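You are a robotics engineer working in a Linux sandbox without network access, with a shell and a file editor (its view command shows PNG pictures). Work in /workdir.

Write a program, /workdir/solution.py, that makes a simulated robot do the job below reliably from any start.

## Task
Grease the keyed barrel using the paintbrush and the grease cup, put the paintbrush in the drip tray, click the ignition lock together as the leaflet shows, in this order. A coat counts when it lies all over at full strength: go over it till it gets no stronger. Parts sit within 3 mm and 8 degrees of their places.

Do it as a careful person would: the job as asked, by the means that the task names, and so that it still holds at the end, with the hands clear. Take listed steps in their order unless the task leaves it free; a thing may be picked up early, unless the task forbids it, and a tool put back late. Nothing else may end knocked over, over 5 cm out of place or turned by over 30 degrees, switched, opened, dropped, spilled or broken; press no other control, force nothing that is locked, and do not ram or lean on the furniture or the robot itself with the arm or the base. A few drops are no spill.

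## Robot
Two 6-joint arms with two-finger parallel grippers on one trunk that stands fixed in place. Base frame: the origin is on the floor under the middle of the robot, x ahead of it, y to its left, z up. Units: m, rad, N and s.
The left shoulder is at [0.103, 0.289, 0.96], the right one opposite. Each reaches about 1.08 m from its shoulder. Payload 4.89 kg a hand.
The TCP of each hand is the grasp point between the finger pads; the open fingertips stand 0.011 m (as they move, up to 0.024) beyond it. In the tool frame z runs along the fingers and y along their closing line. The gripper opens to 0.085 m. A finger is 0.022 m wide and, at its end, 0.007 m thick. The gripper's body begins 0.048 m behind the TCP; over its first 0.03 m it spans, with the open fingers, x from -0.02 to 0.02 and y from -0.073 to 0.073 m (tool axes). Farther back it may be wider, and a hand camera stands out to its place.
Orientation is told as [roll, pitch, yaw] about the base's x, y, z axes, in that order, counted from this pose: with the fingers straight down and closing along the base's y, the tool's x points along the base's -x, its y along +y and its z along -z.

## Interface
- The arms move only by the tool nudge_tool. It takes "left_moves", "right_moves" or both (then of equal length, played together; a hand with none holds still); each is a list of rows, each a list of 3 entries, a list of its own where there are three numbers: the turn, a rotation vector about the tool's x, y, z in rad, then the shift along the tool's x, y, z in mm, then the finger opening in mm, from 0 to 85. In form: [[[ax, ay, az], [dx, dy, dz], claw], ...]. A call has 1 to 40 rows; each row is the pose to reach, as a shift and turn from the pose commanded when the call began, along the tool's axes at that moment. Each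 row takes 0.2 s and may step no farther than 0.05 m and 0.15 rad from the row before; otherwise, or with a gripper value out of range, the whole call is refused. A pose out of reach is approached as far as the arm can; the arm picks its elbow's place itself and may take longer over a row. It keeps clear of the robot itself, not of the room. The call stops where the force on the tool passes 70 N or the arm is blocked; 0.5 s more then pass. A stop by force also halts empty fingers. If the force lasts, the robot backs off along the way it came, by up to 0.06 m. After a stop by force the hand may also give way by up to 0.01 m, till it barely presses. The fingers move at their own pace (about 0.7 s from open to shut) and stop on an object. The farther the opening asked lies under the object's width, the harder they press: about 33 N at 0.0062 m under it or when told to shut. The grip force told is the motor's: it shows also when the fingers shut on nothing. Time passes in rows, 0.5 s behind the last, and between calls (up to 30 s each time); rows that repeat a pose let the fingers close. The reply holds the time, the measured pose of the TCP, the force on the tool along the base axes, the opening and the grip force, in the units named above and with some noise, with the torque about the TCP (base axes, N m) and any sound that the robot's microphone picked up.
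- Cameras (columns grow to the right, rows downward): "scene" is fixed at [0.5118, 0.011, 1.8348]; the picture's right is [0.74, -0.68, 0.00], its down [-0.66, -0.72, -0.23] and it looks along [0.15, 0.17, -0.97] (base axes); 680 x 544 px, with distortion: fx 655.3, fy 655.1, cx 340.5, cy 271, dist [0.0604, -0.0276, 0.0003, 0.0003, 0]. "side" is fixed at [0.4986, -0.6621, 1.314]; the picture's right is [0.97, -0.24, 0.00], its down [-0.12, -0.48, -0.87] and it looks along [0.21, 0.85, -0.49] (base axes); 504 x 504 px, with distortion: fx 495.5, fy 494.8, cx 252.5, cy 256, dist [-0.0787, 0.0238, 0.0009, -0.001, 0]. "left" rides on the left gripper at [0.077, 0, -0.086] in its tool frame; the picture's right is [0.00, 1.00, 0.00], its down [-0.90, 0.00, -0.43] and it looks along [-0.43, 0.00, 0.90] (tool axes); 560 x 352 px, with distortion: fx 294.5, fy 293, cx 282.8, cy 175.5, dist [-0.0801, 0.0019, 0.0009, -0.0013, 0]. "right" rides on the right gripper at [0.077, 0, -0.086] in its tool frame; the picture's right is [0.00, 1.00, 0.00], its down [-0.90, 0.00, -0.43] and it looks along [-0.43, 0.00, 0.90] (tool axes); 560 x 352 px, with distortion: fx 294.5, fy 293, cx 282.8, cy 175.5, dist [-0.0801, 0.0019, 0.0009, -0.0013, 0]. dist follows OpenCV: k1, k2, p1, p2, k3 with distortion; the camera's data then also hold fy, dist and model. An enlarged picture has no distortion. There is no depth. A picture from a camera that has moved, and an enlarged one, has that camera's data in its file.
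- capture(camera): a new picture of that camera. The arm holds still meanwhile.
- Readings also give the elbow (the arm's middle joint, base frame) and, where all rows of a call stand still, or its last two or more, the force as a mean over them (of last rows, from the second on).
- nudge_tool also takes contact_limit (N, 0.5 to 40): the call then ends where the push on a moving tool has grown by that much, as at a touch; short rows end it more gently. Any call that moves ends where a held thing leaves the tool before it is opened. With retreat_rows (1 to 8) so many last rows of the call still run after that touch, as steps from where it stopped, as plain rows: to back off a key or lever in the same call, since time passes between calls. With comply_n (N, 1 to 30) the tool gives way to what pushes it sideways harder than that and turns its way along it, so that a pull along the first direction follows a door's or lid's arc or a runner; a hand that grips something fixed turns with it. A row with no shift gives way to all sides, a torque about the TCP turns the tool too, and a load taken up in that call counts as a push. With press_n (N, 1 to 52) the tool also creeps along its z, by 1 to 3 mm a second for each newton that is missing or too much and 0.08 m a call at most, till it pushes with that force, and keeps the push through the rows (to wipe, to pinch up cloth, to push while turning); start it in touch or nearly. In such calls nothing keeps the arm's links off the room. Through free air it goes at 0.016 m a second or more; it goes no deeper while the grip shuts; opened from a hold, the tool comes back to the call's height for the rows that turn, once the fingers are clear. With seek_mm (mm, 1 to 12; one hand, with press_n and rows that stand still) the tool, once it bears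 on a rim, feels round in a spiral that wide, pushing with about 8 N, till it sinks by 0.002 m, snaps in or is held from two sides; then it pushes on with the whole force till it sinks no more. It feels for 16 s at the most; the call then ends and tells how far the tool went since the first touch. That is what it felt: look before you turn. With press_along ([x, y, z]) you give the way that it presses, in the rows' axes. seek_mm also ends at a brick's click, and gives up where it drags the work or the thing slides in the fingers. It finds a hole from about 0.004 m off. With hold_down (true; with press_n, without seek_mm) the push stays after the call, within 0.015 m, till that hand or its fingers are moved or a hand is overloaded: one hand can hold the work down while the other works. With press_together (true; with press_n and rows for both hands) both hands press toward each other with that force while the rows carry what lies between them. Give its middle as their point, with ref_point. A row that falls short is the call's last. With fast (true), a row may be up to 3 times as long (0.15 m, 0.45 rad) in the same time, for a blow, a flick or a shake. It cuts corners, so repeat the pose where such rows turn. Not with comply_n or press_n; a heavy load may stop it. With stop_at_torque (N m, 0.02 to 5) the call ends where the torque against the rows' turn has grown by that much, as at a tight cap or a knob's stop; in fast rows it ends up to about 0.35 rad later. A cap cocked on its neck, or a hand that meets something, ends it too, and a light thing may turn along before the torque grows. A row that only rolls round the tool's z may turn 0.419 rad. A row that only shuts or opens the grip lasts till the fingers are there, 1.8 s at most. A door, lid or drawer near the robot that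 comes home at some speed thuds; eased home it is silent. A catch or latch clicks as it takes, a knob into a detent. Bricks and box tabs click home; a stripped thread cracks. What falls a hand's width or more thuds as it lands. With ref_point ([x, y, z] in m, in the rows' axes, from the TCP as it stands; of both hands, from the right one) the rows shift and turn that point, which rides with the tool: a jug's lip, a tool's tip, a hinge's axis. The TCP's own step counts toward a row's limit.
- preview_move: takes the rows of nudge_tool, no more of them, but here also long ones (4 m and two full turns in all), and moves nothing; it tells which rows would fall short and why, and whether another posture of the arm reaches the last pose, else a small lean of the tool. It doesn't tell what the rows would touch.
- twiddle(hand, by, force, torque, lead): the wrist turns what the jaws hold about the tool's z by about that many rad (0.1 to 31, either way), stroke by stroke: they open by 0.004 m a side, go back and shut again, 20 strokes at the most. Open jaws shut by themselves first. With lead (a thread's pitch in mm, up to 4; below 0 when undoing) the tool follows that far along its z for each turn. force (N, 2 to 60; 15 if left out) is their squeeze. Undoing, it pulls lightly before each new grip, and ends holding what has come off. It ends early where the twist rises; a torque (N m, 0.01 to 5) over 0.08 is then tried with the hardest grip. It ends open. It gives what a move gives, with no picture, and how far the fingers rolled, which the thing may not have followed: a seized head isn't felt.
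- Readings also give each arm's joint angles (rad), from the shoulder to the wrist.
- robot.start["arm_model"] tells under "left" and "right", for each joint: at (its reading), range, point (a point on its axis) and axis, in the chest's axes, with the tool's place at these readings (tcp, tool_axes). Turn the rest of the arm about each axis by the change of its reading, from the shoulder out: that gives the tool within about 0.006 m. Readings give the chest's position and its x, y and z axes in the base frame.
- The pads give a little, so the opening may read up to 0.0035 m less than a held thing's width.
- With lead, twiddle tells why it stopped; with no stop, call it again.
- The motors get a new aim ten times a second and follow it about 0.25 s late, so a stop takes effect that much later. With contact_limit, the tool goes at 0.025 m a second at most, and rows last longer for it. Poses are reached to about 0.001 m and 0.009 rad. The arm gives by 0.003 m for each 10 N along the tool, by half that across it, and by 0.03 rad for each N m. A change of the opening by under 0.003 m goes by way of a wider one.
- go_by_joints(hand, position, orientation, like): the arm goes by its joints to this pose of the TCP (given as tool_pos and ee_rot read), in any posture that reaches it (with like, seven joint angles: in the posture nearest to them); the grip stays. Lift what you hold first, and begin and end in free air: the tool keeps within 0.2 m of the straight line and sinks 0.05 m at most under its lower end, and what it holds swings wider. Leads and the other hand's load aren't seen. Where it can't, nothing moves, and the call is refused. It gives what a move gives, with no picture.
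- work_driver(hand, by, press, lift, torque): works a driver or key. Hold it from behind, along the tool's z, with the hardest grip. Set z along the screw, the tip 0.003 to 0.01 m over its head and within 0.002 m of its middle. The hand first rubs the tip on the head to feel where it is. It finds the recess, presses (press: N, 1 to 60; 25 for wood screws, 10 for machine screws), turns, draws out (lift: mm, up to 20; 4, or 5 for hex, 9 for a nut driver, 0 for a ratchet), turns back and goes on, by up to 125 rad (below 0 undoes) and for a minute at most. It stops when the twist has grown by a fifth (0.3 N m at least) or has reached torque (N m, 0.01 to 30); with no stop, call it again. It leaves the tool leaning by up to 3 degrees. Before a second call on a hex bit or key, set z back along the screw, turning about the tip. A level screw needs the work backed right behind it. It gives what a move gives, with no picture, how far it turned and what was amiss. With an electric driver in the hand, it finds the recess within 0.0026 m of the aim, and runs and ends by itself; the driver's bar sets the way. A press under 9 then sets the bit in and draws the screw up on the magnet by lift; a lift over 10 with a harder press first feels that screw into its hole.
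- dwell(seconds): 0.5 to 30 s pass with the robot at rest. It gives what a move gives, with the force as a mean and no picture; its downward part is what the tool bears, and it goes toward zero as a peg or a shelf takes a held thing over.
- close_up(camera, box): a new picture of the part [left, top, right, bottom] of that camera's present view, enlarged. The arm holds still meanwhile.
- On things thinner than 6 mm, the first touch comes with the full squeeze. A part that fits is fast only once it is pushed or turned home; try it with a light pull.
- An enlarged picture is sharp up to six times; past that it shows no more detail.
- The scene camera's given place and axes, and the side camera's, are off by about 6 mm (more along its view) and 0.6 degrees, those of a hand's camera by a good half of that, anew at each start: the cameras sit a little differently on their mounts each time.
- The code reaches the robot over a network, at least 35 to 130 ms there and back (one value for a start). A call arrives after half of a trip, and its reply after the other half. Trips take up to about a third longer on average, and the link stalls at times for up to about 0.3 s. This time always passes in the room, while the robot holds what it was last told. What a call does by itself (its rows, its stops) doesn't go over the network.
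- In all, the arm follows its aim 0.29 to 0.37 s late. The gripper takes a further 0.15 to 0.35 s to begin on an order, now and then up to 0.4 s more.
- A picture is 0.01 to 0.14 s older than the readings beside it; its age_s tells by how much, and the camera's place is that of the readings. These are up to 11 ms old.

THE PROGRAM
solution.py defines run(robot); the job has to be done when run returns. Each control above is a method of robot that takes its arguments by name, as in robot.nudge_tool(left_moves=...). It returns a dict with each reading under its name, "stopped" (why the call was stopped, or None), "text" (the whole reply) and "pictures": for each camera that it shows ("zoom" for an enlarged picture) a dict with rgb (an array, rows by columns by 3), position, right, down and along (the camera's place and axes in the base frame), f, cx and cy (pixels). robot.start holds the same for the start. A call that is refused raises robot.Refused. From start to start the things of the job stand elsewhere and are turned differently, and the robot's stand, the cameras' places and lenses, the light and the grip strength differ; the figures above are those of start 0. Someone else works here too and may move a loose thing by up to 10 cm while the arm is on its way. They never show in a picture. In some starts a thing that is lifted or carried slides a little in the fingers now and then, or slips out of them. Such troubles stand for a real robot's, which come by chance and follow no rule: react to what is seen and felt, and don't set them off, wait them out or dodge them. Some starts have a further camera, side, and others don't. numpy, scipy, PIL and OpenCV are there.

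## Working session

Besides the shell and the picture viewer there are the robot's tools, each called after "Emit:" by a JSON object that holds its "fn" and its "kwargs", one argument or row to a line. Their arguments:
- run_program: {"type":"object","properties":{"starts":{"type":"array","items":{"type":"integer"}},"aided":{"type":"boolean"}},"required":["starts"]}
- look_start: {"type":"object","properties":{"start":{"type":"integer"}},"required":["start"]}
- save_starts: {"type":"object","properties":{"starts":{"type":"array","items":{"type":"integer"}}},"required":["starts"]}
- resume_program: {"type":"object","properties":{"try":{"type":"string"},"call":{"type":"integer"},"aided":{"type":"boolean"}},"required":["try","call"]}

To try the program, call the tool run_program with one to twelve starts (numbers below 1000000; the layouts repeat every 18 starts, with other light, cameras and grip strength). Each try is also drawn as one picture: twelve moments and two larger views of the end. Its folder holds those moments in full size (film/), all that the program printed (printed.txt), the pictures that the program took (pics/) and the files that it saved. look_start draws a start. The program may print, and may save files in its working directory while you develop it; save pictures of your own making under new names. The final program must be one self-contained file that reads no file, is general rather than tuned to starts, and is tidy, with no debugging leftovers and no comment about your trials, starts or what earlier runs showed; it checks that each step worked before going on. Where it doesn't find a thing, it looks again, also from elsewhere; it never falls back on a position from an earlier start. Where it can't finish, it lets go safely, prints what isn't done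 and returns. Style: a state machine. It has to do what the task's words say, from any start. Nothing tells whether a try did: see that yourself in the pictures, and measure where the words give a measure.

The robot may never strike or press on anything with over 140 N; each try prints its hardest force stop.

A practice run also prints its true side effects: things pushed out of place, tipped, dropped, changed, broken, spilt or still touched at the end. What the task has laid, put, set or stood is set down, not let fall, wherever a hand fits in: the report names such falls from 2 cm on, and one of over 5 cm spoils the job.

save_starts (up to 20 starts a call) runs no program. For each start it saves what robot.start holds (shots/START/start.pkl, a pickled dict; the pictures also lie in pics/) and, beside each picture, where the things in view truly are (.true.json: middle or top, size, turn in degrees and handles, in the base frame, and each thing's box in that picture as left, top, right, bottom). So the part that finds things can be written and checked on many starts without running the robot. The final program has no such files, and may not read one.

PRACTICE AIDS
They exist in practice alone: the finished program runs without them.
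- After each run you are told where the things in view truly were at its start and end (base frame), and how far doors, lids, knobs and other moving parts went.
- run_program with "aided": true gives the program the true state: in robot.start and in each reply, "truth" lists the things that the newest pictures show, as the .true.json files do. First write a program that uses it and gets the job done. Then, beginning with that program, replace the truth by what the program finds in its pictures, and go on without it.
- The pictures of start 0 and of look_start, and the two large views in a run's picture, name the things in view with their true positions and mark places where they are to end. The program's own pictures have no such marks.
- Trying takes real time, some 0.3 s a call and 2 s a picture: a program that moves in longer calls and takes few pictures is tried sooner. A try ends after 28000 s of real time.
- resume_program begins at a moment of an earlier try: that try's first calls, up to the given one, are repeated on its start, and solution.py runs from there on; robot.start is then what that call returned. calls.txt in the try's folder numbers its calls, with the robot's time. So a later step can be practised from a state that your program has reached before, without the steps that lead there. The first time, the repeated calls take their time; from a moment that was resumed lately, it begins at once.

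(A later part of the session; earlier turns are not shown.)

```bash
cd /workdir; cat src/00_head.py src/50_bench.py src/55_plan.py
```

```text
"""Grease the keyed barrel, lay the brush in the drip tray, click the ignition lock together.

Lengths are in mm, angles in rad, and poses are 4 x 4 matrices in the base frame.
"""
import itertools
import math
import re
from contextlib import suppress
from dataclasses import dataclass
from enum import Enum, auto
from functools import cached_property, lru_cache, reduce

import cv2
import numpy as np
from scipy.linalg import block_diag
from scipy.spatial.transform import Rotation

DEG = np.pi / 180
UP = np.array([0.0, 0.0, 1.0])


class Trouble(Exception):
    """A step did not work out."""


# ---------------------------------------------------------------- geometry

def unit(v):
    v = np.asarray(v, float)
    return v / np.sqrt((v * v).sum(axis=-1, keepdims=True) + 1e-24)


def norm(v):
    return math.hypot(*v)


def cross(a, b):
    return np.array([a[1] * b[2] - a[2] * b[1], a[2] * b[0] - a[0] * b[2], a[0] * b[1] - a[1] * b[0]])


def wrap(angle):
    return (angle + np.pi) % (2 * np.pi) - np.pi


def turn(vector):
    return cv2.Rodrigues(np.asarray(vector, float))[0]


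def turn_vector(R):
    return Rotation.from_matrix(R[:3, :3]).as_rotvec()


def spin(angle):
    return turn(UP * angle)


def swing(a, b):
    """The shortest rotation that takes direction a to direction b."""
    return turn(unit(cross(a, b)) * angle_between(a, b))


def angle_between(a, b):
    return math.atan2(norm(cross(a, b)), np.dot(a, b))


def level(angle):
    return np.array([math.cos(angle), math.sin(angle), 0.0])


def bearing(v):
    return math.atan2(v[1], v[0])


def frame(position=(0, 0, 0), R=np.eye(3)):
    T = np.eye(4)
    T[:3, :3], T[:3, 3] = R, position
    return T


def inverse(T):
    return frame(-T[:3, :3].T @ T[:3, 3], T[:3, :3].T)


def carry(T, points):
    return np.asarray(points, float) @ T[:3, :3].T + T[:3, 3]


def shifted(T, offset):
    return frame(T[:3, 3] + offset, T[:3, :3])


def nudged(T, step):
    """T turned about its own origin by step[3:] and shifted by step[:3]."""
    return frame(T[:3, 3] + step[:3], turn(step[3:]) @ T[:3, :3])


def difference(T, start):
    """The step that nudges start onto T."""
    return np.r_[T[:3, 3] - start[:3, 3], turn_vector(T[:3, :3] @ start[:3, :3].T)]


def stiffness(shift, tilt, yaw, height=None):
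    """The prior of a pose that is known to within these spreads."""
    return np.diag(np.array([shift, shift, height or shift, tilt, tilt, yaw], float) ** -2.0)

# ---------------------------------------------------------------- the bench

WORK_AREA = np.array([[-215.0, -255.0], [195.0, 420.0]])
FAR = 12.0


def gaps(points, obstacles, far=FAR):
    """The least distance, up to far, from the points to each obstacle."""
    found, columns = [], np.vstack([np.transpose(points), np.ones(len(points))])
    for shape, pose in obstacles:
        local = inverse(pose)[:3] @ columns
        near = local[:, (np.abs(local - shape.middle[:, None]) < (shape.high - shape.middle + far)[:, None]).all(axis=0)]
        found.append(min(far, shape.distance(near.T).min()) if near.size else far)
    return np.array(found or [far])


def tilt_of(pose):
    return angle_between(pose[:3, 2], UP)


class Bench:
    """What is known about the bench and the things on it."""

    def __init__(self):
        self.nest = None
        self.parts = lock_parts()
        self.barrel = self.parts[-1]
        self.cup, self.tray, self.brush = grease_kit()
        self.things = [self.cup, self.tray, self.brush, *self.parts]
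        self.fitted = []

    def at(self, x, y, z=0.0):
        return carry(self.nest, (x, y, z))

    def grid(self, low, high, pitch):
        return np.array([self.at(x, y) for x in np.arange(low[0], high[0], pitch)
                         for y in np.arange(low[1], high[1], pitch)])

    def fixtures(self):
        return [(shape, self.nest) for shape in (TABLE, *FIXTURES)]

    def loose(self, *without):
        return [thing for thing in self.things if thing.pose is not None and thing not in without]

    def obstacles(self, *without):
        keep_out = [(BACKDROP, self.nest @ BACKDROP_AT), (NEXT_STATION, self.nest)]
        return self.fixtures() + keep_out + [(thing.shape, thing.pose) for thing in self.loose(*without)]

    def screens(self, point, *without):
        """What stands near enough to the point to hide something there."""
        return [(thing.shape, thing.pose) for thing in self.loose(self.tray, *without)
                if norm(thing.middle - point) < thing.shape.radius + 45]

    def rested(self, thing, pose, way):
        """The pose moved along the upward way till the thing just lies on what is under it."""
        supports = self.fixtures() + [(t.shape, t.pose) for t in (self.tray,) if t.pose is not None and t is not thing]
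        pose = shifted(pose, 24 * way / way[2])
        for _ in range(8):
            pose = shifted(pose, -way * gaps(carry(pose, thing.points), supports).min())
        return pose

    def oddness(self, thing, pose):
        """How far the thing would sink into something at this pose, or float over everything."""
        others = [(other.shape, other.pose) for other in self.loose(thing, *self.clashes(thing, pose))]
        return abs(gaps(carry(pose, thing.points), self.fixtures() + others).min())

    def clashes(self, thing, pose):
        """The other things that are believed to be just where the thing would be at this pose."""
        middle = carry(pose, thing.shape.middle)
        others = [] if thing is self.tray else self.loose(thing, self.tray, *self.fitted)
        return [other for other in others if norm(other.middle - middle) < 12
                or thing.shape.distance(carry(inverse(pose), [other.middle]))[0] < 0]

    def bench_tint(self, view, nest):
        bare = carry(nest, [(x, y, 0) for x in (-98, -92, -86) for y in range(-200, 400, 4)])
        return np.median(tint(view.colours(bare[view.shows(bare)])), axis=0)

    def mask(self, view, thing):
        """How far each pixel counts in a search for the thing: not beyond the work area, and little on other things."""
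        (x0, y0), (x1, y1) = WORK_AREA
        areas = [([self.at(x0, y0), self.at(x1, y0), self.at(x1, y1), self.at(x0, y1)], 1.0),
                 ([self.at(85, 300), self.at(x1, 300), self.at(x1, y1), self.at(85, y1)], 0.3)]
        areas += [(carry(other.pose, other.points), 0.3) for other in self.loose(thing, self.tray)]
        mask = np.zeros(view.rgb.shape[:2], np.float32)
        for points, value in areas:
            cv2.fillConvexPoly(mask, cv2.convexHull(view.project(points).astype(np.int32)), value)
        return mask

    def likeness(self, view, thing):
        """How like the thing's colour each pixel is."""
        tints = tint(cv2.GaussianBlur(view.rgb, (0, 0), 1)) - self.bench_tint(view, self.nest)
        off = (tints - thing.colour) / thing.spread
        return (self.mask(view, thing) / (1 + np.sum(off ** 2, axis=2) ** 2)).astype(np.float32)

    def scan(self, view, thing, tilts):
        """Where the thing may be in a view of the whole work area, the likeliest first."""
        shape, likeness, tried = thing.shape, self.likeness(view, thing), []
        size = np.ptp(WORK_AREA, axis=0)
        cell = size / ((3, 4) if shape.high[2] < 60 and shape.radius < 100 else (1, 1))
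        for attitude in thing.attitudes(tilts, 90 * DEG, 7 if shape.radius > 100 else 10):
            lift = 4 - ((shape.body - shape.middle) @ attitude[2]).min()
            for x, y in itertools.product(*(np.arange(*span) for span in zip(WORK_AREA[0] + cell / 2, WORK_AREA[1], cell))):
                guess = thing.placed(self.at(x, y, lift), attitude)
                tried.append(view.search(shape, guess, max(cell) / 2, 2.0, likeness))
        spots = []
        for pose, _ in sorted(tried, key=lambda entry: -entry[1]):
            near = sum(norm(carry(pose, shape.middle) - carry(spot, shape.middle)) < 20 for spot in spots)
            if near < 2 and len(spots) < 10:
                spots.append(pose)
        found = []
        for pose in spots:
            pose = self.rested(thing, pose, unit(view.eye - carry(pose, shape.middle)))
            prior = stiffness(4, 0.2 if thing in self.parts else 0.003, 0.2, height=1)
            pose = fit(shape, pose, [view], prior, shape.pitch * np.array([3, 2.3, 1.5, 1]))
            found.append(view.search(shape, pose, 0, likeness=likeness))
        return [pose for pose, score in sorted(found, key=lambda entry: -entry[1]) if score > 0.04]

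    def free_spots(self, thing, count=2):
        """Flat places, well apart, where the thing can stand clear of the others and of the nest."""
        places = [(other, other.last_seen if other.pose is None else other.pose) for other in self.things]
        others = np.vstack([carry(pose, other.points[::4]) for other, pose in places
                            if other is not thing and pose is not None])

        def merit(point):
            room = min(np.linalg.norm((others - point)[:, :2], axis=1).min(), norm(point - self.at(0, 0)) - 35)
            return min(room, 85) - 0.08 * norm(point - self.at(-50, 120))

        chosen = []
        rim = np.array([min(thing.shape.radius + 4, 34) * level(angle) for angle in ANY_YAW[::3]] + [np.zeros(3)])
        for point in sorted(self.grid((-155, 40), (70, 330), 15), key=merit, reverse=True):
            if len(chosen) < count and all(norm(point - other) > 55 for other in chosen):
                heights = [10 - gaps([place + 10 * UP], self.fixtures()).min() for place in point + rim]
                if np.ptp(heights) < 0.5:
                    chosen.append(point + heights[0] * UP)
        return chosen

    def twist(self, part):
        """By how much a part is turned from the way that the leaflet shows."""
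        yaw = bearing(self.nest[:3, :3].T @ part.pose[:3, 0])
        return (yaw + part.period / 2) % part.period - part.period / 2 if part.period else 0.0

    def seated(self, part, depth=1.8):
        """Whether a part is in its place, turned rightly, and down to within this depth."""
        if part.pose is None:
            return False
        off = part.pose[:3, 3] - self.at(0, 0, part.seat)
        upright = tilt_of(part.pose) < 6 * DEG and abs(self.twist(part)) < 7 * DEG
        return upright and norm(off[:2]) < 2.6 and -2 < off[2] < depth

    def under_brush(self, part):
        if self.brush.pose is None or part is self.brush:
            return False
        risen = np.vstack([carry(part.pose, part.points) + height * UP for height in range(8, 50, 8)])
        return gaps(risen, [(BRUSH, self.brush.pose)]).min() < 0

    def holds(self, part):
        return part in self.fitted and self.seated(part)

    def brush_in_tray(self):
        if self.brush.pose is None or self.tray.pose is None:
            return False
        local = carry(inverse(self.tray.pose) @ self.brush.pose, [(0, 0, 0), (0, 0, BRUSH.high[2])])
        return bool(np.all(np.abs(local) < (27, 148, 14)))

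# ---------------------------------------------------------------- planning grasps

HOVER = 42.0        # the hand waits this far above its grasp
MOST_LEAN = 66 * DEG
LEANS = DEG * np.array([0, 7, -7, 15, -15] + [sign * a for a in range(25, 125, 10) for sign in (1, -1)])


@dataclass
class Stance:
    """A hand's pose on a grip, in the thing's frame and before its yaw about the thing's axis."""
    grip: Grip
    lean: float
    pose: np.ndarray
    cost: float


@dataclass
class Plan:
    arm: Arm
    grip: Grip
    grasp: np.ndarray   # the hand's pose at the thing
    goal: np.ndarray    # the thing's pose when it is put down
    cost: float


def stances(grips, leans, depths=(2, 4, 6.5, 10), aside=0.0):
    """The stances in which the pads, their middle or a strip aside of it, cover enough of the grip; firmest first."""
    found = []
    for grip, lean, share, depth in itertools.product(grips, leans, (0.2, 0.5, 0.8), depths):
        axes = FINGERS_DOWN @ turn([0, lean, 0])
        tips = UP * (grip.low + share * (grip.high - grip.low)) + axes @ (aside * np.sign(axes[2, 0]), 0, depth)
        on_pad = (np.outer(np.arange(grip.low + 0.25, grip.high, 0.5), UP) - tips) @ axes
        covered = 0.5 * np.sum((np.abs(on_pad[:, 0]) < 10) & (on_pad[:, 2] < -0.7))
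        if covered >= 4:
            slant = abs(math.sin(lean))
            cost = grip.cost + 0.8 * slant + max(0, 14 - covered) / 5 + 0.35 * max(0, 5 - depth) * slant
            found.append(Stance(grip, lean, frame(tips - tip_length(grip.width) * axes[:, 2], axes), cost))
    return sorted(found, key=lambda stance: stance.cost)


@lru_cache(maxsize=None)
def hand_points(grip):
    """Points on a hand that is about to close on this grip."""
    shut = hand_shape(grip.width).samples[:, :3]
    return np.vstack([hand_shape(grip.span).samples[::2, :3], shut[shut[:, 2] > 18]])


def way_out(hand):
    """The steepest way up along the faces of the pads."""
    return unit(UP - hand[:3, 1] * hand[2, 1])


def arm_points(arm, hand, points):
    """Points of the hand and its load, and the sides of the wrist that face the bench and the leaflet."""
    joints = arm.joints(hand)
    return np.vstack([carry(hand, points), joints - 62 * UP, joints + 62 * unit((1, 0, -0.6))])


def strain(arm, hand, grip, obstacles):
    """How awkward a hand pose is to reach and how tight it is there; infinite if it will not do."""
    if -hand[2, 2] < math.cos(MOST_LEAN):
        return np.inf
    hover = shifted(hand, HOVER * way_out(hand))
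    spare, roll = min(arm.spare(hand), arm.spare(hover)), abs(arm.roll(hand))
    if spare < REACH_SPARE or roll > ROLL_RANGE - 10 * DEG:
        return np.inf
    points = arm_points(arm, hand, hand_points(grip))
    clear = gaps(points, obstacles)
    if clear.min() < 0.8 or any(gaps(points + up * way_out(hand), obstacles).min() < 0.8 for up in (14, 28, HOVER)):
        return np.inf
    return 3 * np.sum(np.maximum(0, 1 - clear / 6) ** 2) + max(0, 25 - spare) / 25 + 0.08 * roll + 1 + hand[2, 2]


def landing(arm, seat, grip, goals, obstacles):
    """The least awkward hand pose that brings a thing, seated so in the hand, to one of the goals."""
    best, unseat = (np.inf, None), inverse(seat)
    for cost, goal in goals:
        if cost < best[0] - 0.3:
            hand = goal @ unseat
            best = min(best, (cost + strain(arm, hand, grip, obstacles), hand), key=lambda entry: entry[0])
    return best


def plan_move(thing, goals, any_yaw, choices, arms, obstacles):
    """The best way to take the thing to one of the goals, which are pairs of cost and pose; or None.

    With any_yaw, the thing may arrive turned about its own axis.
    """
    best, loosest = None, np.inf
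    for stance in choices:
        if stance.cost > loosest:
            break
        grip, landings = stance.grip, {}
        for arm, yaw in itertools.product(arms, grip.yaws_on(thing.pose)):
            hold, key = frame(R=spin(yaw)) @ stance.pose, (arm, None if any_yaw else yaw)
            grasp = thing.pose @ hold
            if stance.cost + landings.get(key, [0])[0] >= (best.cost if best else np.inf):
                continue
            cost = stance.cost + strain(arm, grasp, grip, obstacles)
            if cost == np.inf or thing.shape.distance(carry(hold, hand_shape(grip.width + 4).samples[:, :3])).min() < 1:
                continue
            if key not in landings:
                landings[key] = landing(arm, inverse(stance.pose if any_yaw else hold), grip, goals, obstacles)
            cost += landings[key][0]
            if cost < (best.cost if best else np.inf):
                best = Plan(arm, grip, grasp, landings[key][1] @ inverse(hold), cost)
                loosest = min(loosest, cost - 0.2, stance.cost + max(0.8, cost / 3))
    return best


class Planner:
    """Chooses the goals for a thing and finds the grasp that takes it there."""

    def __init__(self, rig, bench):
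        self.rig, self.bench = rig, bench
        self.slack = 0.0        # in a tight place, the fingers may be stopped this much short of their grasp

    @property
    def idle(self):
        return [arm for arm in self.rig.arms if arm.load is None]

    def obstacles(self, *without):
        return [(shape, shifted(pose, -self.slack * UP)) for shape, pose in self.bench.obstacles(*without)]

    def seat_goals(self, part):
        yaws = np.arange(0, 359 * DEG, part.period) if part.period else ANY_YAW
        return [(0.0, self.bench.nest @ frame(part.seat * UP, spin(yaw))) for yaw in yaws]

    def spot_goals(self, part, attitudes):
        """The free places with each of the attitudes, which are pairs of cost and turn."""
        return [(0.3 * rank + cost, frame(spot - (part.points @ attitude[2]).min() * UP, attitude))
                for rank, spot in enumerate(self.bench.free_spots(part)) for cost, attitude in attitudes]

    def standing_goals(self, part):
        """Upright on a free place; a round part is squat, and rights itself from a slant."""
        slants = (0,) if part.period else (0, 22 * DEG, -22 * DEG)
        return self.spot_goals(part, [(2 * abs(slant), spin(yaw) @ turn([0, slant, 0]))
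                                      for slant in slants for yaw in ANY_YAW[::3]])

    def lying_goals(self, part):
        """On its side with its top towards the robot, from where a hand can stand it up."""
        axis = part.pose[:3, 2]
        headings = [bearing(axis)] if abs(axis[2]) < 0.7 else bearing(part.pose[:3, 0]) + ANY_YAW[::6]
        return self.spot_goals(part, [
            (abs(off), spin(np.pi + off - heading) @ swing(axis, level(heading)) @ part.pose[:3, :3])
            for heading in headings for off in (0, 35 * DEG, -35 * DEG)])

    def held_goals(self, arm):
        """On a free place, tilted as the thing now is in the hand."""
        return self.spot_goals(arm.load.thing, [(0.0, spin(yaw) @ arm.carried[:3, :3]) for yaw in ANY_YAW[::2]])

    def brush_goals(self, pose, lifts):
        """The brush over a pose, rolled any way and lifted a little, as the fingers need room under it."""
        return [(0.2 * lift, shifted(pose, lift * UP) @ frame(R=spin(yaw))) for lift in lifts for yaw in ANY_YAW]

    def rest_goals(self):
        return self.brush_goals(self.bench.nest @ BRUSH_ON_REST, (0, 3, 6))

    def tray_goals(self):
        brush, floor = self.bench.brush, carry(self.bench.tray.pose, (0, 0, 8.4))
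        poses = [brush.placed(floor, self.bench.tray.pose[:3, :3] @ turn([end, 0, 0])) for end in (LYING, -LYING)]
        return [goal for pose in poses for goal in self.brush_goals(pose, (3, 7, 10, 13, 16))]

    def to_seat(self, part, *without):
        goals = self.seat_goals(part)
        loose = [(other.shape, other.pose) for other in self.bench.loose(part, *self.bench.fitted, *without)]
        if gaps(carry(goals[0][1], part.points), loose).min() < 4:
            return None
        return plan_move(part, goals, not part.period, stances(part.grips, LEANS[:7]), self.idle,
                         self.obstacles(part, *without))

    def to_spot(self, part, *without):
        """To a free place, upright if that can be done at once and else on its side."""
        obstacles, ways = self.obstacles(part, *without), [(self.standing_goals(part), True)]
        ways += [(self.lying_goals(part), False)] if tilt_of(part.pose) > 50 * DEG else []
        leans, aside = (np.pi - LEANS, -7) if tilt_of(part.pose) > 125 * DEG else (LEANS, 7)
        choices = [stances(part.grips, leans), stances(part.grips, leans[5:], aside=aside)]
        plans = (plan_move(part, goals, any_yaw, choice, self.idle, obstacles)
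                 for goals, any_yaw in ways for choice in choices)
        return next(filter(None, plans), None)

    def to_hold(self, barrel, *without):
        """The barrel by the flats of its key, in line with the left hand."""
        return plan_move(barrel, self.standing_goals(barrel), True, stances([KEY_FLATS], LEANS[:1]), [self.rig.left],
                         self.obstacles(barrel, *without))

    def to_paint(self, brush, *without):
        """The brush deep in the right hand, slanting forward like a pen."""
        return plan_move(brush, self.tray_goals(), True, stances([HANDLE], [60 * DEG], [9]), [self.rig.right],
                         self.obstacles(brush, *without))

    def to_rest(self, brush, *without):
        return self.lay_brush(self.rest_goals(), without)

    def to_tray(self, brush, *without):
        return self.lay_brush(self.tray_goals(), without)

    def lay_brush(self, goals, without):
        brush, choices = self.bench.brush, stances([HANDLE, HANDLE_MIDDLE], [LYING], (3.0, 6.5))
        return plan_move(brush, goals, True, choices, self.idle, self.obstacles(brush, *without))

    def goal_for(self, arm, *choices):
        """The goal that suits what the hand holds, from the first of these lists that has one."""
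        for goals in choices:
            hand = landing(arm, arm.load.seat, arm.load.grip, goals, self.bench.obstacles())[1]
            if hand is not None:
                return hand @ arm.load.seat
        raise Trouble(f"there is no room to put down the {arm.load.thing.name}")

    def resting_place(self, arm):
        """Where to put what the hand holds out of the way."""
        if arm.load.thing is self.bench.brush:
            return self.goal_for(arm, self.rest_goals(), self.tray_goals())
        return self.goal_for(arm, self.standing_goals(arm.load.thing), self.held_goals(arm))

    def in_the_way(self, thing, planner):
        """A loose thing near this one or near the nest without which the planner finds a way; or None."""
        def distance(other):
            near = gaps(carry(other.pose, other.points), [(thing.shape, thing.pose)], 90)[0]
            return min(near, norm(other.middle - self.bench.at(0, 0)))

        others = [other for other in self.bench.loose(thing, *self.bench.fitted) if other.grips]
        others = sorted((other for other in others if distance(other) < 80), key=distance)
        for count in range(1, len(others) + 1):
            if planner(thing, *others[:count]):
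                return others[count - 1]
        return None

    def clearing(self, thing, planner):
        """What to move first, and how, where the planner cannot take a thing as it lies."""
        brush = self.bench.brush
        moved = brush if self.bench.under_brush(thing) else self.in_the_way(thing, planner) or thing
        if moved is not brush:
            return moved, self.to_spot(moved)
        return brush, self.to_rest(brush) if thing is brush or self.bench.brush_in_tray() else self.to_tray(brush)
```

```bash
cd /workdir; cat src/60_pilot.py src/65_eyes.py src/80_job.py
```

```text
# ---------------------------------------------------------------- moving about

class Pilot:
    """Takes the hands from place to place over the things on the bench."""

    def __init__(self, rig, bench):
        self.rig, self.bench = rig, bench

    @staticmethod
    def outline(arm):
        """Points of the hand and of what it holds, in the tool's frame."""
        load = arm.load
        hand = hand_shape(load.grip.width if load else arm.jaw).samples[::2, :3]
        return np.vstack([hand, carry(load.seat, load.thing.points)]) if load else hand

    def clearance(self, arm, poses):
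        points, obstacles = self.outline(arm), self.bench.obstacles()
        return min(gaps(arm_points(arm, pose, points), obstacles).min() for pose in poses)

    def route(self, arm, goal):
        """Up, across and down to the goal, no higher than the things on the way make it."""
        points = self.outline(arm)

        def over(height, step):
            floor = self.bench.nest[2, 3] + height
            return [arm.drawn_in(shifted(pose, UP * max(0, floor - carry(pose, points)[:, 2].min())))
                    for pose in [arm.aim] + arm.steps([goal], step, step / 320)]

        heights = range(40 if arm.load else 80, 161, 20)
        way = over(max(heights, key=lambda h: min(self.clearance(arm, over(h, 25)), FAR - 1) - h / 100), 44)
        return [way[0], *way, way[-1], goal, goal]

    def spread(self, arm, jaw):
        """Has an empty hand open so far on its next move, and lifts it first if it has no room for that."""
        cramped = gaps(carry(arm.aim, hand_shape(jaw).samples[:, :3]), self.bench.obstacles()).min() < 6
        if cramped and jaw > arm.jaw:
            arm.move(arm.drawn_in(shifted(arm.aim, 45 * UP)))
        arm.jaw = jaw

    def go(self, arm, goal, jaw=None):
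        """Moves a hand to the goal, once the other one is out of the way."""
        if jaw is not None and arm.load is None:
            self.spread(arm, jaw)
        way, other = self.route(arm, goal), self.rig.other(arm)
        if min(arm.room(pose, other) for pose in way) < (0 if other.load else 25):
            self.make_way(other)
        arm.move(*way, step=49.0)

    def make_way(self, arm):
        """Takes an empty hand to its rest, and a loaded one low over the bench to its own side."""
        if arm.load:
            here, there = carry(arm.carried, arm.load.thing.shape.middle), self.bench.at(-110, 260 * arm.outward, 110)
            swung = spin(arm.heading(there) - arm.heading(here))
            goal = frame(there + swung @ (arm.aim[:3, 3] - here), swung @ arm.aim[:3, :3])
        else:
            self.spread(arm, WIDE)
            goal = arm.rest
        if norm(arm.aim[:3, 3] - goal[:3, 3]) > 10:
            arm.move(*self.route(arm, goal), step=49.0)

# ---------------------------------------------------------------- finding things

DEPTH_BIAS = 0.8                # a calibration takes things for this much farther off than they are


class Eyes:
    """Finds the things with the scene camera and measures them with those of the hands."""

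    def __init__(self, rig, bench, pilot):
        self.rig, self.bench, self.pilot = rig, bench, pilot

    def vantage(self, arm, point, yaw, lean=0.0, distance=210):
        """A hand pose for a view of the point from above; the hand leans as far as its reach needs."""
        for lean in np.arange(lean, MOST_LEAN, 4 * DEG):
            axes = hand_axes(arm.heading(point) + yaw * arm.outward, lean, bearing(point - arm.shoulder))
            hand = arm.camera.hand_pose(point, distance, axes)
            hand = shifted(hand, UP * max(0, self.bench.nest[2, 3] + 120 - hand[2, 3]))
            if arm.reaches(hand):
                return hand
        raise Trouble("a place to look at is out of reach")

    def vantages(self, arm, point, distance, screens):
        """Two hand poses, a quarter turn apart, from which little is hidden round the point."""
        around = point + 9 * np.array([level(angle) for angle in ANY_YAW[::3]])
        pairs = [[self.vantage(arm, point, (yaw + more) * DEG, distance=distance) for more in (0, 90)]
                 for yaw in (-60, -25, -95, 10, -130, 40)]

        def merit(pair):
            seen = sum(in_sight(around, carry(hand @ arm.camera.mount, (0, 0, 0)), screens).mean() for hand in pair)
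            return round(2 * seen) if self.pilot.clearance(arm, pair) > 8 else 0

        return max(pairs, key=merit)

    def peer(self, arm, hand, point, half):
        self.pilot.go(arm, hand, WIDE)
        return arm.camera.look(point, half)

    def nearer_arm(self, point):
        return min(self.rig.arms, key=lambda arm: (arm.load is not None, norm(arm.shoulder - point)))

    def find_station(self):
        """The nest's pose, roughly, from the whole scene picture."""
        middle, extent = np.array([750, 50, BENCH_HEIGHT]), np.array([480, 680, 0])
        ground = overhead([self.rig.scene.look(middle, np.inf)], middle - extent, middle + extent, middle[2] + 8, 0.7)
        tried = [ground.search(STATION, frame(middle, spin(yaw)), 330) for yaw in np.arange(-30, 31, 1.5) * DEG]
        self.bench.nest, score = max(tried, key=lambda entry: entry[1])
        if score < 0.12:
            raise Trouble("the nest is not to be seen")

    def calibrate(self, arm):
        """Finds how the hand's camera sits on its mount, and returns the nest's pose as that hand sees it."""
        nest, views = self.bench.nest, []
        for yaw, lean in ((-65, 0), (0, 28), (65, 0)):
            point = carry(nest, (0, 0, 10))
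            view = self.peer(arm, self.vantage(arm, point, yaw * DEG, lean * DEG), point, 62 if views else np.inf)
            if not views:
                nest = fit(NEST, view.search(STATION, nest, 45)[0], [view], stiffness(5, 0.003, 0.03))
                arm.camera.bench_tint = self.bench.bench_tint(view, nest)
                view = arm.camera.look(carry(nest, (0, 0, 10)), 62)
            views.append(view)
        mount, nest, score = calibrate(views, arm.camera.mount, nest)
        if score < 0.25:
            raise Trouble(f"the {arm.side} camera does not make out the nest")
        arm.camera.mount = shifted(mount, (0, 0, -DEPTH_BIAS))
        return shifted(nest, DEPTH_BIAS * UP)

    def overview(self):
        """The work area from straight above, brought into line with the nest."""
        for arm in self.rig.arms:
            self.pilot.make_way(arm)
        nest = self.bench.nest
        tiles = [self.rig.scene.look(self.bench.at(x, y), 165) for x in (-110, 80) for y in (-190, 40, 270)]
        view = overhead(tiles, nest[:2, 3] - (260, 300), nest[:2, 3] + (260, 440), nest[2, 3] + 10, 1.5)
        seen = fit(STATION, view.search(STATION, nest, 40)[0], [view], stiffness(5, 0.0003, 0.03, 8),
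                   (5, 4, 3, 2, 1.5, 1.5))
        view.pose = nest @ inverse(seen) @ view.pose
        return view

    def survey(self):
        """Sees that each loose thing is where it is believed to be, and seeks those that are not."""
        view = self.overview()
        for thing in self.bench.loose(*self.bench.fitted):
            if view.search(thing.shape, thing.pose, 3, likeness=self.bench.likeness(view, thing))[1] < thing.faintest:
                thing.lose()
        for thing in 3 * self.bench.things:
            if thing.pose is None:
                self.seek(thing, view)
        if len(self.bench.loose()) < len(self.bench.things):
            raise Trouble("two things cannot be told apart")

    def scan(self, view, thing, tilts, count):
        if thing is self.bench.barrel:
            band = view.blue_spot(self.bench.nest[2, 3] + 18, self.bench.mask(view, thing))
            if band is not None:
                yield thing.placed(band, np.eye(3))
        yield from self.bench.scan(view, thing, tilts)[:count]

    def places(self, thing, overview):
        """Poses at which a lost thing may be: where it was, where the overview has its like, then from elsewhere."""
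        if overview is None:
            yield thing.last_seen
            overview = self.overview()
        yield from self.scan(overview, thing, thing.usual, 4)
        if thing.last_seen is not None and thing in self.bench.parts:
            yield thing.last_seen
        yield from self.scan(overview, thing, thing.rare, 3)
        for y in (-170, 0, 170, 340):
            point = self.bench.at(-20, y)
            arm = self.nearer_arm(point)
            view = self.peer(arm, self.vantage(arm, point, 0.0, distance=380), point, np.inf)
            yield from self.scan(view, thing, thing.usual + thing.rare, 2)

    def seek(self, thing, overview=None):
        """Inspects place after place till it is sure of the thing, or has tried enough to trust the likeliest."""
        best, tried = None, []
        for guess in self.places(thing, overview):
            middle = carry(guess, thing.shape.middle)
            if all(norm((middle - other)[:2]) > 12 for other in tried):
                tried.append(middle)
                seen = self.inspect(thing, guess)
                if seen.score > (best.score if best else 0.83 * thing.sure):
                    best = seen
                if best and (best.score > thing.sure or len(tried) > 5):
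                    break
        if best is None:
            raise Trouble(f"the {thing.name} is not to be found")
        for other in self.bench.clashes(thing, best.pose):
            other.lose()
        thing.pose, thing.score = best.pose, best.score

    def inspect(self, thing, guess):
        """A sighting of the thing near a guessed pose, from two close views."""
        point = carry(guess, thing.shape.middle)
        arm, screens = self.nearer_arm(point), self.bench.screens(point, thing)
        views = [self.peer(arm, hand, point, min(thing.shape.radius + 16, 130))
                 for hand in self.vantages(arm, point, 210 if thing in self.bench.parts else 300, screens)]
        return self.identify(thing, guess, views, screens, arm.camera.bench_tint)

    def identify(self, thing, guess, views, screens, bench_tint):
        """The thing's likeliest pose in the views; it scores less if it is odd, and 0 if it is something else."""
        shape, point = thing.shape, carry(guess, thing.shape.middle)
        prior = stiffness(4, thing.wobble, 0.25, min(4, 75 * thing.wobble))

        def sighting(pose):
            return Sighting(shape, pose, views, screens, 0.04 * max(0, self.bench.oddness(thing, pose) - 2.5))

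        def fitted(pose):
            return sighting(fit(shape, pose, views, prior, screens=screens))

        def sightings(attitudes, middle=point, radius=max(16, 0.6 * min(shape.radius, 45))):
            guesses = [thing.placed(middle, attitude) for attitude in attitudes]
            return [sighting(pose) for pose in candidates(shape, guesses, views, radius, prior, screens)]

        def on_its_side():
            attitudes, bands = thing.attitudes((LYING,), 45 * DEG, 4.5), [view.blue_spot(point[2]) for view in views]
            if thing is self.bench.barrel and all(band is not None for band in bands):
                return sightings(attitudes, meeting(views, bands, point), 5)
            return sightings(attitudes)

        def likeliest():
            return thing.right_way_round(max(found, key=lambda seen: seen.evidence).pose, views)

        def in_doubt():
            return max(seen.score for seen in found) < thing.sure + 0.05

        if thing in self.bench.parts:
            found = sightings(thing.attitudes((UPRIGHT, 25 * DEG), 30 * DEG, 9))
            found += sightings(thing.attitudes((INVERTED,), 30 * DEG, 9))
            found += on_its_side() if in_doubt() else []
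        else:
            found = [fitted(thing.right_way_round(guess, views))]
            found += sightings([found[0].pose[:3, :3]], carry(found[0].pose, shape.middle), 8) if thing.grips else []
        if thing.grips and in_doubt():
            pose = likeliest()
            found += sightings(thing.variants(pose), carry(pose, shape.middle))
        if thing.grips and thing.period:
            pose = likeliest()
            turned = [pose @ frame(R=spin(yaw)) for yaw in np.arange(20 * DEG, thing.period - 15 * DEG, 8 * DEG)]
            found.append(fitted(best_of(shape, turned, views, screens).pose))
        seen = sighting(polish(thing, [likeliest()], views, prior, screens).pose)
        inside = carry(seen.pose, shape.body)
        colours = np.vstack([tint(view.colours(inside))[view.sees(inside, screens)] for view in views])
        alike = len(colours) and norm((np.median(colours, axis=0) - bench_tint - thing.colour) / thing.spread) < 2.2
        if not alike or any(other.score > seen.score for other in self.bench.clashes(thing, seen.pose)):
            seen.score = 0.0
        return seen

    def screens(self, point, *without):
        """The hands and the things that may hide something near the point."""
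        hands = [(hand_shape(round(arm.opening)), arm.pose) for arm in self.rig.arms
                 if norm(arm.pose[:3, 3] - point) < 320]
        held = [(arm.load.thing.shape, arm.carried) for arm in self.rig.arms
                if arm.load and arm.load.thing not in without]
        return hands + held + self.bench.screens(point, *without)

    def refine(self, thing, views, prior, radius=5, least=0.3):
        """Fits a thing that should be about where it is believed to be; it is lost if it is not."""
        screens = self.screens(thing.middle, thing) + [(NEST, self.bench.nest)]
        slid = views[0].search(thing.shape, thing.pose, radius, screens=screens)[0]
        seen = polish(thing, [thing.pose, slid], views, prior, screens)
        if seen.score < least:
            thing.lose()
            raise Trouble(f"the {thing.name} is no longer where it was")
        thing.pose = seen.pose

    def confirm(self, arm, thing, radius=5, least=0.3):
        """A look at a thing from the hand that is over it."""
        view = arm.camera.look(thing.middle, thing.shape.radius + radius)
        self.refine(thing, [view], stiffness(2, 0.01, 0.05, 0.3), radius, least)

    def watch(self, arm, point):
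        """Brings the other hand's camera, if it is idle and has room, to where it sees the point from the side."""
        helper = self.rig.other(arm)
        for distance, side in itertools.product((270, 320, 380), (75, 60, 90, 45, 105, 30, 15)):
            towards = -side * DEG * helper.outward
            hand = helper.camera.hand_pose(point, distance, hand_axes(towards, 35 * DEG, towards))
            free = helper.load is None and helper.reaches(hand) and helper.room(hand, arm) > 25
            if free and self.pilot.clearance(helper, [hand]) > 8:
                self.pilot.go(helper, hand, WIDE)
                return

    def views(self, point, half):
        """Close views of the point from the hands that face it."""
        return [arm.camera.look(point, half) for arm in self.rig.arms if arm.camera.faces(point)]

    def weigh_up(self, arm, views, radius=5):
        """Measures how the load sits in the hand, even if it has slid and swung; tells whether it was seen."""
        thing, guess, hand = arm.load.thing, arm.carried, arm.pose
        screens = self.screens(carry(guess, thing.shape.middle), thing)

        def seen_near(guesses, reach):
            prior = grip_stiffness(hand, guess, arm.load.grip)
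            return polish(thing, [guess, *candidates(thing.shape, guesses, views, reach, prior, screens)],
                          views, prior, screens)

        if not views:
            return False
        seen = seen_near([guess], radius)
        if seen.score < 0.45:
            pads = hand @ frame(15 * UP)
            swung = [pads @ frame(R=turn([0, angle * DEG, 0])) @ inverse(pads) @ guess for angle in range(-72, 73, 4)]
            other = seen_near(swung, 20)
            if other.score > max(0.38, seen.score + 0.08) and other.evidence > seen.evidence:
                seen = other
        if seen.score > 0.3:
            arm.load.seat = inverse(hand) @ seen.pose
        return seen.score > 0.3

    def measure(self, arm, views, radius=5):
        if not self.weigh_up(arm, views, radius):
            raise Trouble(f"the {arm.load.thing.name} is not seen in the {arm.side} hand")

# ---------------------------------------------------------------- the job

class State(Enum):
    ORIENT = auto()
    SURVEY = auto()
    TAKE_BARREL = auto()
    TAKE_BRUSH = auto()
    GREASE = auto()
    STOW_BRUSH = auto()
    STAND_BARREL = auto()
    FIT_PART = auto()
    RECOVER = auto()
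    GIVE_UP = auto()
    DONE = auto()


class Job:
    """The state machine: each state is a method that returns the next state."""
    MOST_TROUBLES = 40

    def __init__(self, robot):
        self.rig, self.bench = Rig(robot), Bench()
        self.pilot, self.planner = Pilot(self.rig, self.bench), Planner(self.rig, self.bench)
        self.eyes = Eyes(self.rig, self.bench, self.pilot)
        self.hands = Hands(self.rig, self.bench, self.pilot, self.eyes, self.planner)
        self.painter = Painter(self.rig, self.bench, self.pilot, self.eyes)
        self.oriented, self.greased, self.troubles = False, False, 0

    def run(self):
        state = State.ORIENT
        while state is not State.DONE:
            print(f"{self.rig.readings['time']:5.0f} s  {state.name}")
            try:
                state = getattr(self, state.name.lower())()
            except Exception as trouble:
                print("trouble:", trouble)
                self.troubles += 1
                state = State.RECOVER if self.troubles <= self.MOST_TROUBLES else State.GIVE_UP
        print("not done: " + "; ".join(self.undone()) if self.undone() else "the job is done")

    def undone(self):
        steps = [("greasing the barrel", self.greased), ("the brush in the drip tray", self.bench.brush_in_tray())]
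        steps += [(f"fitting the {part.name}", self.bench.holds(part)) for part in self.bench.parts]
        return [step for step, done in steps if not done]

    def orient(self):
        for arm in self.rig.arms:
            arm.move(arm.rest)
        self.eyes.find_station()
        seen = []
        for arm in self.rig.arms:
            self.bench.nest = self.eyes.calibrate(arm)
            seen.append(self.bench.nest)
        self.bench.nest = nudged(seen[0], difference(seen[1], seen[0]) / 2)
        self.oriented = True
        return State.SURVEY

    def survey(self):
        self.eyes.survey()
        self.bench.fitted = list(itertools.takewhile(lambda p: p.clicked or self.bench.seated(p), self.bench.fitted))
        if not self.greased:
            return State.TAKE_BARREL
        if not self.bench.brush_in_tray():
            return State.TAKE_BRUSH
        return State.DONE if self.bench.fitted == self.bench.parts else State.FIT_PART

    def take_barrel(self):
        self.hands.free(self.bench.brush, self.planner.to_paint)
        self.hands.take(self.bench.barrel, self.planner.to_hold)
        return State.TAKE_BRUSH

    def take_brush(self):
        self.hands.take(self.bench.brush, self.planner.to_tray if self.greased else self.planner.to_paint)
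        return State.STOW_BRUSH if self.greased else State.GREASE

    def grease(self):
        self.painter.coat()
        self.greased = self.painter.finished()
        return State.STOW_BRUSH if self.greased else State.GREASE

    def stow_brush(self):
        arm = self.rig.holder_of(self.bench.brush)
        self.hands.put(arm, self.planner.goal_for(arm, self.planner.tray_goals()))
        return State.STAND_BARREL

    def stand_barrel(self):
        arm = self.rig.holder_of(self.bench.barrel)
        if arm:
            self.hands.put(arm, self.planner.resting_place(arm))
        return State.SURVEY

    def fit_part(self):
        part = self.bench.parts[len(self.bench.fitted)]
        if not part.clicked and not self.bench.seated(part, 3.0 if part.snaps else 1.8):
            plan = self.hands.take(part, self.planner.to_seat)
            self.hands.insert(plan.arm, plan.goal)
        if part.snaps and not part.clicked and self.bench.seated(part, 3.0):
            self.hands.thumb(part)
        if not part.clicked and not self.bench.seated(part, 0.8 if part.snaps else 1.8):
            raise Trouble(f"the {part.name} does not sit right")
        self.bench.fitted.append(part)
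        return State.SURVEY

    def recover(self):
        if not self.oriented:
            return State.ORIENT
        self.hands.empty()
        return State.SURVEY

    def give_up(self):
        if self.oriented:
            with suppress(Exception):
                self.hands.empty()
            for arm, step in itertools.product(self.rig.arms, (self.hands.lower, self.pilot.make_way)):
                with suppress(Exception):
                    step(arm)
        return State.DONE


def run(robot):
    Job(robot).run()
```

```bash
cd /workdir; cat src/70_hands.py src/75_painter.py
```

```text
# ---------------------------------------------------------------- handling things

DOWN = 3.0      # a part that is this near its place has passed every rim
MOST_SLACK = 2.0


class Hands:
    """Picks things up, sets them down and fits the parts of the lock."""

    def __init__(self, rig, bench, pilot, eyes, planner):
        self.rig, self.bench, self.pilot, self.eyes, self.planner = rig, bench, pilot, eyes, planner

    def grip(self, thing, plan):
        arm, hold = plan.arm, inverse(thing.pose) @ plan.grasp
        self.pilot.go(arm, shifted(plan.grasp, HOVER * way_out(plan.grasp)), plan.grip.span)
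        self.eyes.confirm(arm, thing, 0.3 * thing.shape.radius, 0.75 * thing.sure)
        grasp = thing.pose @ hold
        if norm(grasp[:3, 3] - plan.grasp[:3, 3]) > 9:
            raise Trouble(f"the {thing.name} has moved")
        arm.move(shifted(grasp, HOVER * way_out(grasp)))
        if not arm.feel(grasp, 4, step=4.0) or norm(arm.pose[:3, 3] - grasp[:3, 3]) < 3:
            arm.settle(grasp)
            arm.set_jaw(0)
        if not -3.5 < arm.opening - plan.grip.width < 1.5:
            self.withdraw(arm, plan.grip)
            thing.lose()
            raise Trouble(f"the {arm.side} hand did not get hold of the {thing.name}")
        missed = carry(inverse(arm.pose), grasp[:3, 3]) * (1, 0, 1)
        arm.load, arm.clicked, thing.pose = Load(thing, shifted(inverse(hold), missed), plan.grip), False, None

    def pick(self, thing, plan):
        self.grip(thing, plan)
        self.rise(plan.arm)

    @staticmethod
    def rise(arm):
        arm.move(shifted(arm.aim, HOVER * way_out(arm.aim)), step=14.0)

    def withdraw(self, arm, grip):
        arm.set_jaw(grip.span)
        self.rise(arm)

    def let_go(self, arm):
        thing, grip = arm.load.thing, arm.load.grip
        thing.pose, thing.clicked, arm.load = arm.carried, thing.snaps and arm.clicked, None
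        self.withdraw(arm, grip)

    def hover(self, arm, goal):
        """Brings the load to just over its goal."""
        obstacles, points = self.bench.obstacles(), arm.load.thing.points
        lift = next((h for h in range(8, 70, 2) if gaps(carry(goal, points) + h * UP, obstacles).min() > 7.5), 70)
        hand = goal @ inverse(arm.load.seat)
        self.pilot.go(arm, shifted(hand, (lift + 12) * UP))
        if arm.feel(shifted(hand, lift * UP), 3, step=4.0):
            arm.move(shifted(arm.aim, 8 * UP))
        return lift

    def line_up(self, arm, goal, lift):
        """Puts the load straight over its goal, and returns the hand's pose at the goal."""
        hand = goal @ inverse(arm.load.seat)
        if self.pilot.clearance(arm, [shifted(hand, lift * UP)]) < -1:
            raise Trouble(f"the {arm.load.thing.name} has shifted in the fingers too far")
        arm.move(shifted(hand, lift * UP), step=10.0)
        arm.settle(shifted(hand, lift * UP))
        return hand

    def put(self, arm, goal):
        """Sets the load down at the goal."""
        thing = arm.load.thing
        lift = self.hover(arm, goal)
        if thing in self.bench.parts:
            point = carry(arm.carried, thing.shape.middle)
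            self.eyes.watch(arm, point)
            self.eyes.weigh_up(arm, self.eyes.views(point, thing.shape.radius + 10))
        hand = self.line_up(arm, goal, lift)
        arm.feel(shifted(hand, -10 * UP), 1.5, step=1.0)
        self.let_go(arm)
        if thing in self.bench.parts:
            thing.lose()
            self.eyes.seek(thing)
        else:
            thing.pose = self.bench.rested(thing, goal, UP)

    def free(self, thing, planner):
        """The planner's way to take the thing; first it is stood up, or rid of its neighbours, if need be."""
        self.planner.slack = 0.0
        for _ in range(7):
            plan = None if self.bench.under_brush(thing) else planner(thing)
            if plan:
                return plan
            moved, plan = self.planner.clearing(thing, planner)
            if plan:
                self.pick(moved, plan)
                self.put(plan.arm, plan.goal)
            elif self.planner.slack == MOST_SLACK:
                break
            self.planner.slack = 0.0 if plan else self.planner.slack + MOST_SLACK / 2
        thing.lose()
        raise Trouble(f"the {thing.name} cannot be taken where it lies")

    def take(self, thing, planner):
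        plan = self.free(thing, planner)
        self.pick(thing, plan)
        return plan

    def empty(self):
        """Sets down what the hands hold: the brush on its rest, a part on a free place unless it has clicked home."""
        for arm in self.rig.arms:
            arm.send([arm.aim] * 3)
            arm.ease()
        for arm in filter(None, map(self.rig.holder_of, self.bench.things)):
            if arm.load.thing.snaps and arm.clicked:
                self.let_go(arm)
            else:
                self.put(arm, self.planner.resting_place(arm))

    def lower(self, arm):
        """Lets go of the load on whatever lies under it."""
        if arm.load:
            arm.feel(shifted(arm.aim, (self.bench.nest[2, 3] - arm.aim[2, 3]) * UP), 3, step=4.0)
            self.let_go(arm)

    def aim_at_mate(self, arm, goal):
        """Measures the held part and the one that is to guide it; returns the goal set onto that."""
        part = arm.load.thing
        point = carry(arm.carried, (0, 0, 0))
        views = self.eyes.views(point, 40)
        self.eyes.measure(arm, views)
        if part.mate is None:
            nest = fit(NEST, self.bench.nest, views, stiffness(1, 0.001, 0.003, 0.3), FINE, self.eyes.screens(point))
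            return nest @ inverse(self.bench.nest) @ goal
        mate = self.bench.parts[part.mate]
        self.eyes.refine(mate, views, stiffness(1, 0.01, 0.03, 0.3), radius=0, least=0.18)
        return frame(np.r_[mate.pose[:2, 3], goal[2, 3]], spin(self.bench.twist(mate)) @ goal[:3, :3])

    def push_home(self, arm, goal, hand):
        """Lowers the held part into its place, pressing as far as need be; tells whether it got there."""
        part = arm.load.thing
        arm.feel(shifted(hand, -3 * UP), 3)
        for force, options in ((20 if part.snaps else 8, {}), (26 if part.snaps else 8, {"seek_mm": 3})):
            if arm.clicked or not part.snaps and arm.carried[2, 3] - goal[2, 3] < DOWN:
                return True
            arm.press(-UP, force, rows=8, **options)
            arm.ease()
            if not arm.clicked:
                self.eyes.measure(arm, self.eyes.views(carry(arm.carried, part.shape.middle), 40))
                if arm.carried[2, 3] - goal[2, 3] < DOWN:
                    return True
        return arm.clicked

    def insert(self, arm, goal):
        part = arm.load.thing
        lift = self.hover(arm, goal)
        self.eyes.watch(arm, carry(arm.carried, (0, 0, 0)))
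        for _ in range(3):
            goal = self.aim_at_mate(arm, goal)
            if self.push_home(arm, goal, self.line_up(arm, goal, lift - 4)):
                break
            arm.move(shifted(arm.aim, (goal[2, 3] + lift - arm.carried[2, 3]) * UP), step=5.0)
        else:
            raise Trouble(f"the {part.name} does not go into its place")
        self.let_go(arm)
        part.pose = goal
        self.eyes.refine(part, self.eyes.views(part.middle, 40), stiffness(2, 0.05, 0.08, 2))

    def thumb(self, part):
        """Presses on the top of a part that stands in its place but has not clicked."""
        arm = self.eyes.nearer_arm(part.middle)
        top = carry(part.pose, part.shape.high[2] * UP)
        hand = frame(top + tip_length(part.thumbs) * UP, hand_axes(arm.heading(top)))
        self.pilot.go(arm, shifted(hand, 12 * UP), part.thumbs)
        arm.clicked = False
        arm.feel(shifted(hand, -4 * UP), 3)
        arm.press(-UP, 32, rows=8)
        arm.ease()
        part.clicked = arm.clicked
        self.rise(arm)
        part.lose()
        self.eyes.seek(part)

# ---------------------------------------------------------------- greasing

BARREL_RADIUS = 6.5
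GREASE_LEVEL = 38.0
WAFERS = 22.5 * DEG         # the two rows of wafers lie this far round from the flats of the key
STROKE_HEIGHTS = (9.5, 9.5, 9.5, 12, 14.5, 17, 19.5, 22, 24, 26, 26, 26)
STROKE = DEG * np.array([-27, -27, -13, 8, 28, 42, 42])
STEEP = 72 * DEG
COATED, NO_STRONGER = 0.25, 0.06


class Painter:
    """The left hand rolls the barrel to and fro while the right one holds the loaded brush against it."""

    def __init__(self, rig, bench, pilot, eyes):
        self.holder, self.worker = rig.left, rig.right
        self.bench, self.pilot, self.eyes = bench, pilot, eyes
        self.spot = None        # where the brush meets the barrel's axis
        self.rounds = []        # the strength of the coat after each round
        self.dipped = False     # whether the brush has had fresh grease for this round
        self.brushed = False    # whether both rows of wafers have been gone over in this round

    @property
    def heading(self):
        return self.holder.heading(self.spot) + 52 * DEG

    def barrel_hand(self, side, roll=0.0, height=18.0):
        """The holder's pose that has this side's row of wafers, at this height, towards the brush."""
        barrel = frame(self.spot - height * UP, spin(self.heading + side * np.pi / 2 - WAFERS + roll))
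        return barrel @ inverse(self.holder.load.seat)

    def brush_hand(self, tip, heading, steep=0.0):
        """The worker's pose that has the brush's tip at this point."""
        seat, axes = self.worker.load.seat, hand_axes(heading)
        axes = swing(axes @ seat[:3, 2], math.sin(steep) * UP - math.cos(steep) * level(heading)) @ axes
        return frame(tip - axes @ seat[:3, 3], axes)

    def before(self, gap):
        return self.brush_hand(self.spot - (BARREL_RADIUS + gap) * level(self.heading), self.heading)

    def lookout(self):
        """The worker's pose from which its camera sees the barrel past the brush."""
        axes = self.before(0)[:3, :3]
        return frame(self.spot - axes @ (-100, 90, 130), axes)

    def choose_spot(self):
        """Low over free ground, where both hands can reach and have room."""
        grounds = self.bench.free_spots(self.bench.barrel, 8) + [self.bench.at(-80, 20)]
        for self.spot in (ground + height * UP for height in (62, 100) for ground in grounds):
            stands = [(self.holder, self.barrel_hand(side, roll, max(STROKE_HEIGHTS)))
                      for side in (1, -1) for roll in STROKE]
            stands += [(self.worker, pose) for pose in (self.before(0), self.before(60), self.lookout())]
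            if all(arm.reaches(pose) and self.pilot.clearance(arm, [pose]) > 8 for arm, pose in stands):
                return
        raise Trouble("there is no room to grease the barrel")

    def dip(self):
        cup, worker = self.bench.cup, self.worker
        heading = worker.heading(cup.middle) + 120 * DEG
        self.pilot.go(worker, self.brush_hand(carry(cup.pose, (0, 0, 85)) + 105 * level(heading), heading, STEEP))
        self.eyes.confirm(worker, cup, 15)
        surface = self.brush_hand(carry(cup.pose, (0, 0, GREASE_LEVEL)), heading, STEEP)
        self.pilot.go(worker, shifted(surface, 32 * UP))
        touched = worker.feel(shifted(surface, 8 * UP), 2, step=4.0) or worker.feel(shifted(surface, -12 * UP), 1.5, 1.0)
        depth = surface[2, 3] - worker.pose[2, 3]
        worker.move(shifted(worker.aim, (32 + depth) * UP), step=10.0)
        if not touched or depth < -10:
            raise Trouble("the brush did not reach the grease")
        self.dipped = True

    def check_hold(self, arm, views, radius=5):
        self.eyes.measure(arm, views, radius)
        if arm.load.swung > 10 * DEG:
            raise Trouble(f"the {arm.load.thing.name} has swung in the fingers")

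    def brush_on(self, side):
        holder, worker = self.holder, self.worker
        self.pilot.go(holder, self.barrel_hand(side))
        worker.move(self.before(15), self.before(15))
        views = self.eyes.views(self.spot - 20 * level(self.heading), 45)
        self.check_hold(worker, views, 8)
        self.check_hold(holder, views)
        holder.move(self.barrel_hand(side, STROKE[0], STROKE_HEIGHTS[0]))
        worker.move(self.before(4))
        worker.settle(self.before(4))
        worker.press(level(self.heading), 1, rows=10, hold_down=True)
        advance = (worker.pose - self.before(0))[:3, 3] @ level(self.heading)
        if advance < 6:
            holder.play([self.barrel_hand(side, roll, height) for count, height in enumerate(STROKE_HEIGHTS)
                         for roll in STROKE[::(-1) ** count][2:]], fast=True)
        worker.aim = worker.pose
        worker.move(self.before(60))
        if advance >= 6:
            raise Trouble("the brush missed the barrel")

    def strength(self, side):
        """How much more amber than the bare metal the coat is, piece by piece over one row of wafers."""
        holder, worker = self.holder, self.worker
        self.pilot.go(worker, self.lookout())
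        facing = wrap(bearing(self.spot - carry(worker.pose, worker.camera.mount[:3, 3])) - self.heading)
        self.pilot.go(holder, self.barrel_hand(side, facing))
        self.check_hold(holder, self.eyes.views(self.spot + 8 * UP, 36))
        view = worker.camera.look(self.spot, 18)

        def amber(angle, half):
            across, along = np.meshgrid(np.linspace(-half, half, 16), np.linspace(7.6, 26.2, 90))
            points = np.dstack([np.full_like(along, BARREL_RADIUS + 0.2), across, along]) @ spin(angle).T
            rgb = view.colours(carry(holder.carried, points)).reshape(6, 15, 2, 8, 3).mean(axis=(1, 3))
            return (rgb[..., 0] - rgb[..., 2]) / (rgb.mean(axis=-1) + 1)

        row = side * np.pi / 2 + WAFERS
        return amber(row, 2.8) - np.median(amber(row - 58 * DEG, 1.0))

    def finished(self):
        """Whether the coat is all over and the last round has made it no stronger; a long job ends on its mean."""
        if len(self.rounds) < 2:
            return False
        before, after = np.sort(self.rounds[-2:], axis=1)
        if len(self.rounds) < 6:
            return after.min() > COATED and np.max(after - before) < NO_STRONGER
        return np.median(after[0]) > COATED and np.mean(after - before) < NO_STRONGER / 3

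    def coat(self):
        """One round, or what is left of it: fresh grease, both rows of wafers, and a look at each."""
        sides = (1, -1)[::(-1) ** len(self.rounds)]
        self.choose_spot()
        self.pilot.go(self.holder, self.barrel_hand(sides[0]))
        if not self.dipped:
            self.dip()
        if not self.brushed:
            self.pilot.go(self.worker, self.before(60))
            for side in sides:
                self.brush_on(side)
            self.brushed = True
        self.rounds.append([self.strength(side) for side in sides[::-1]])
        self.dipped = self.brushed = False
        if len(self.rounds) > 8 and not self.finished():
            raise Trouble("the coat does not come to full strength")
```

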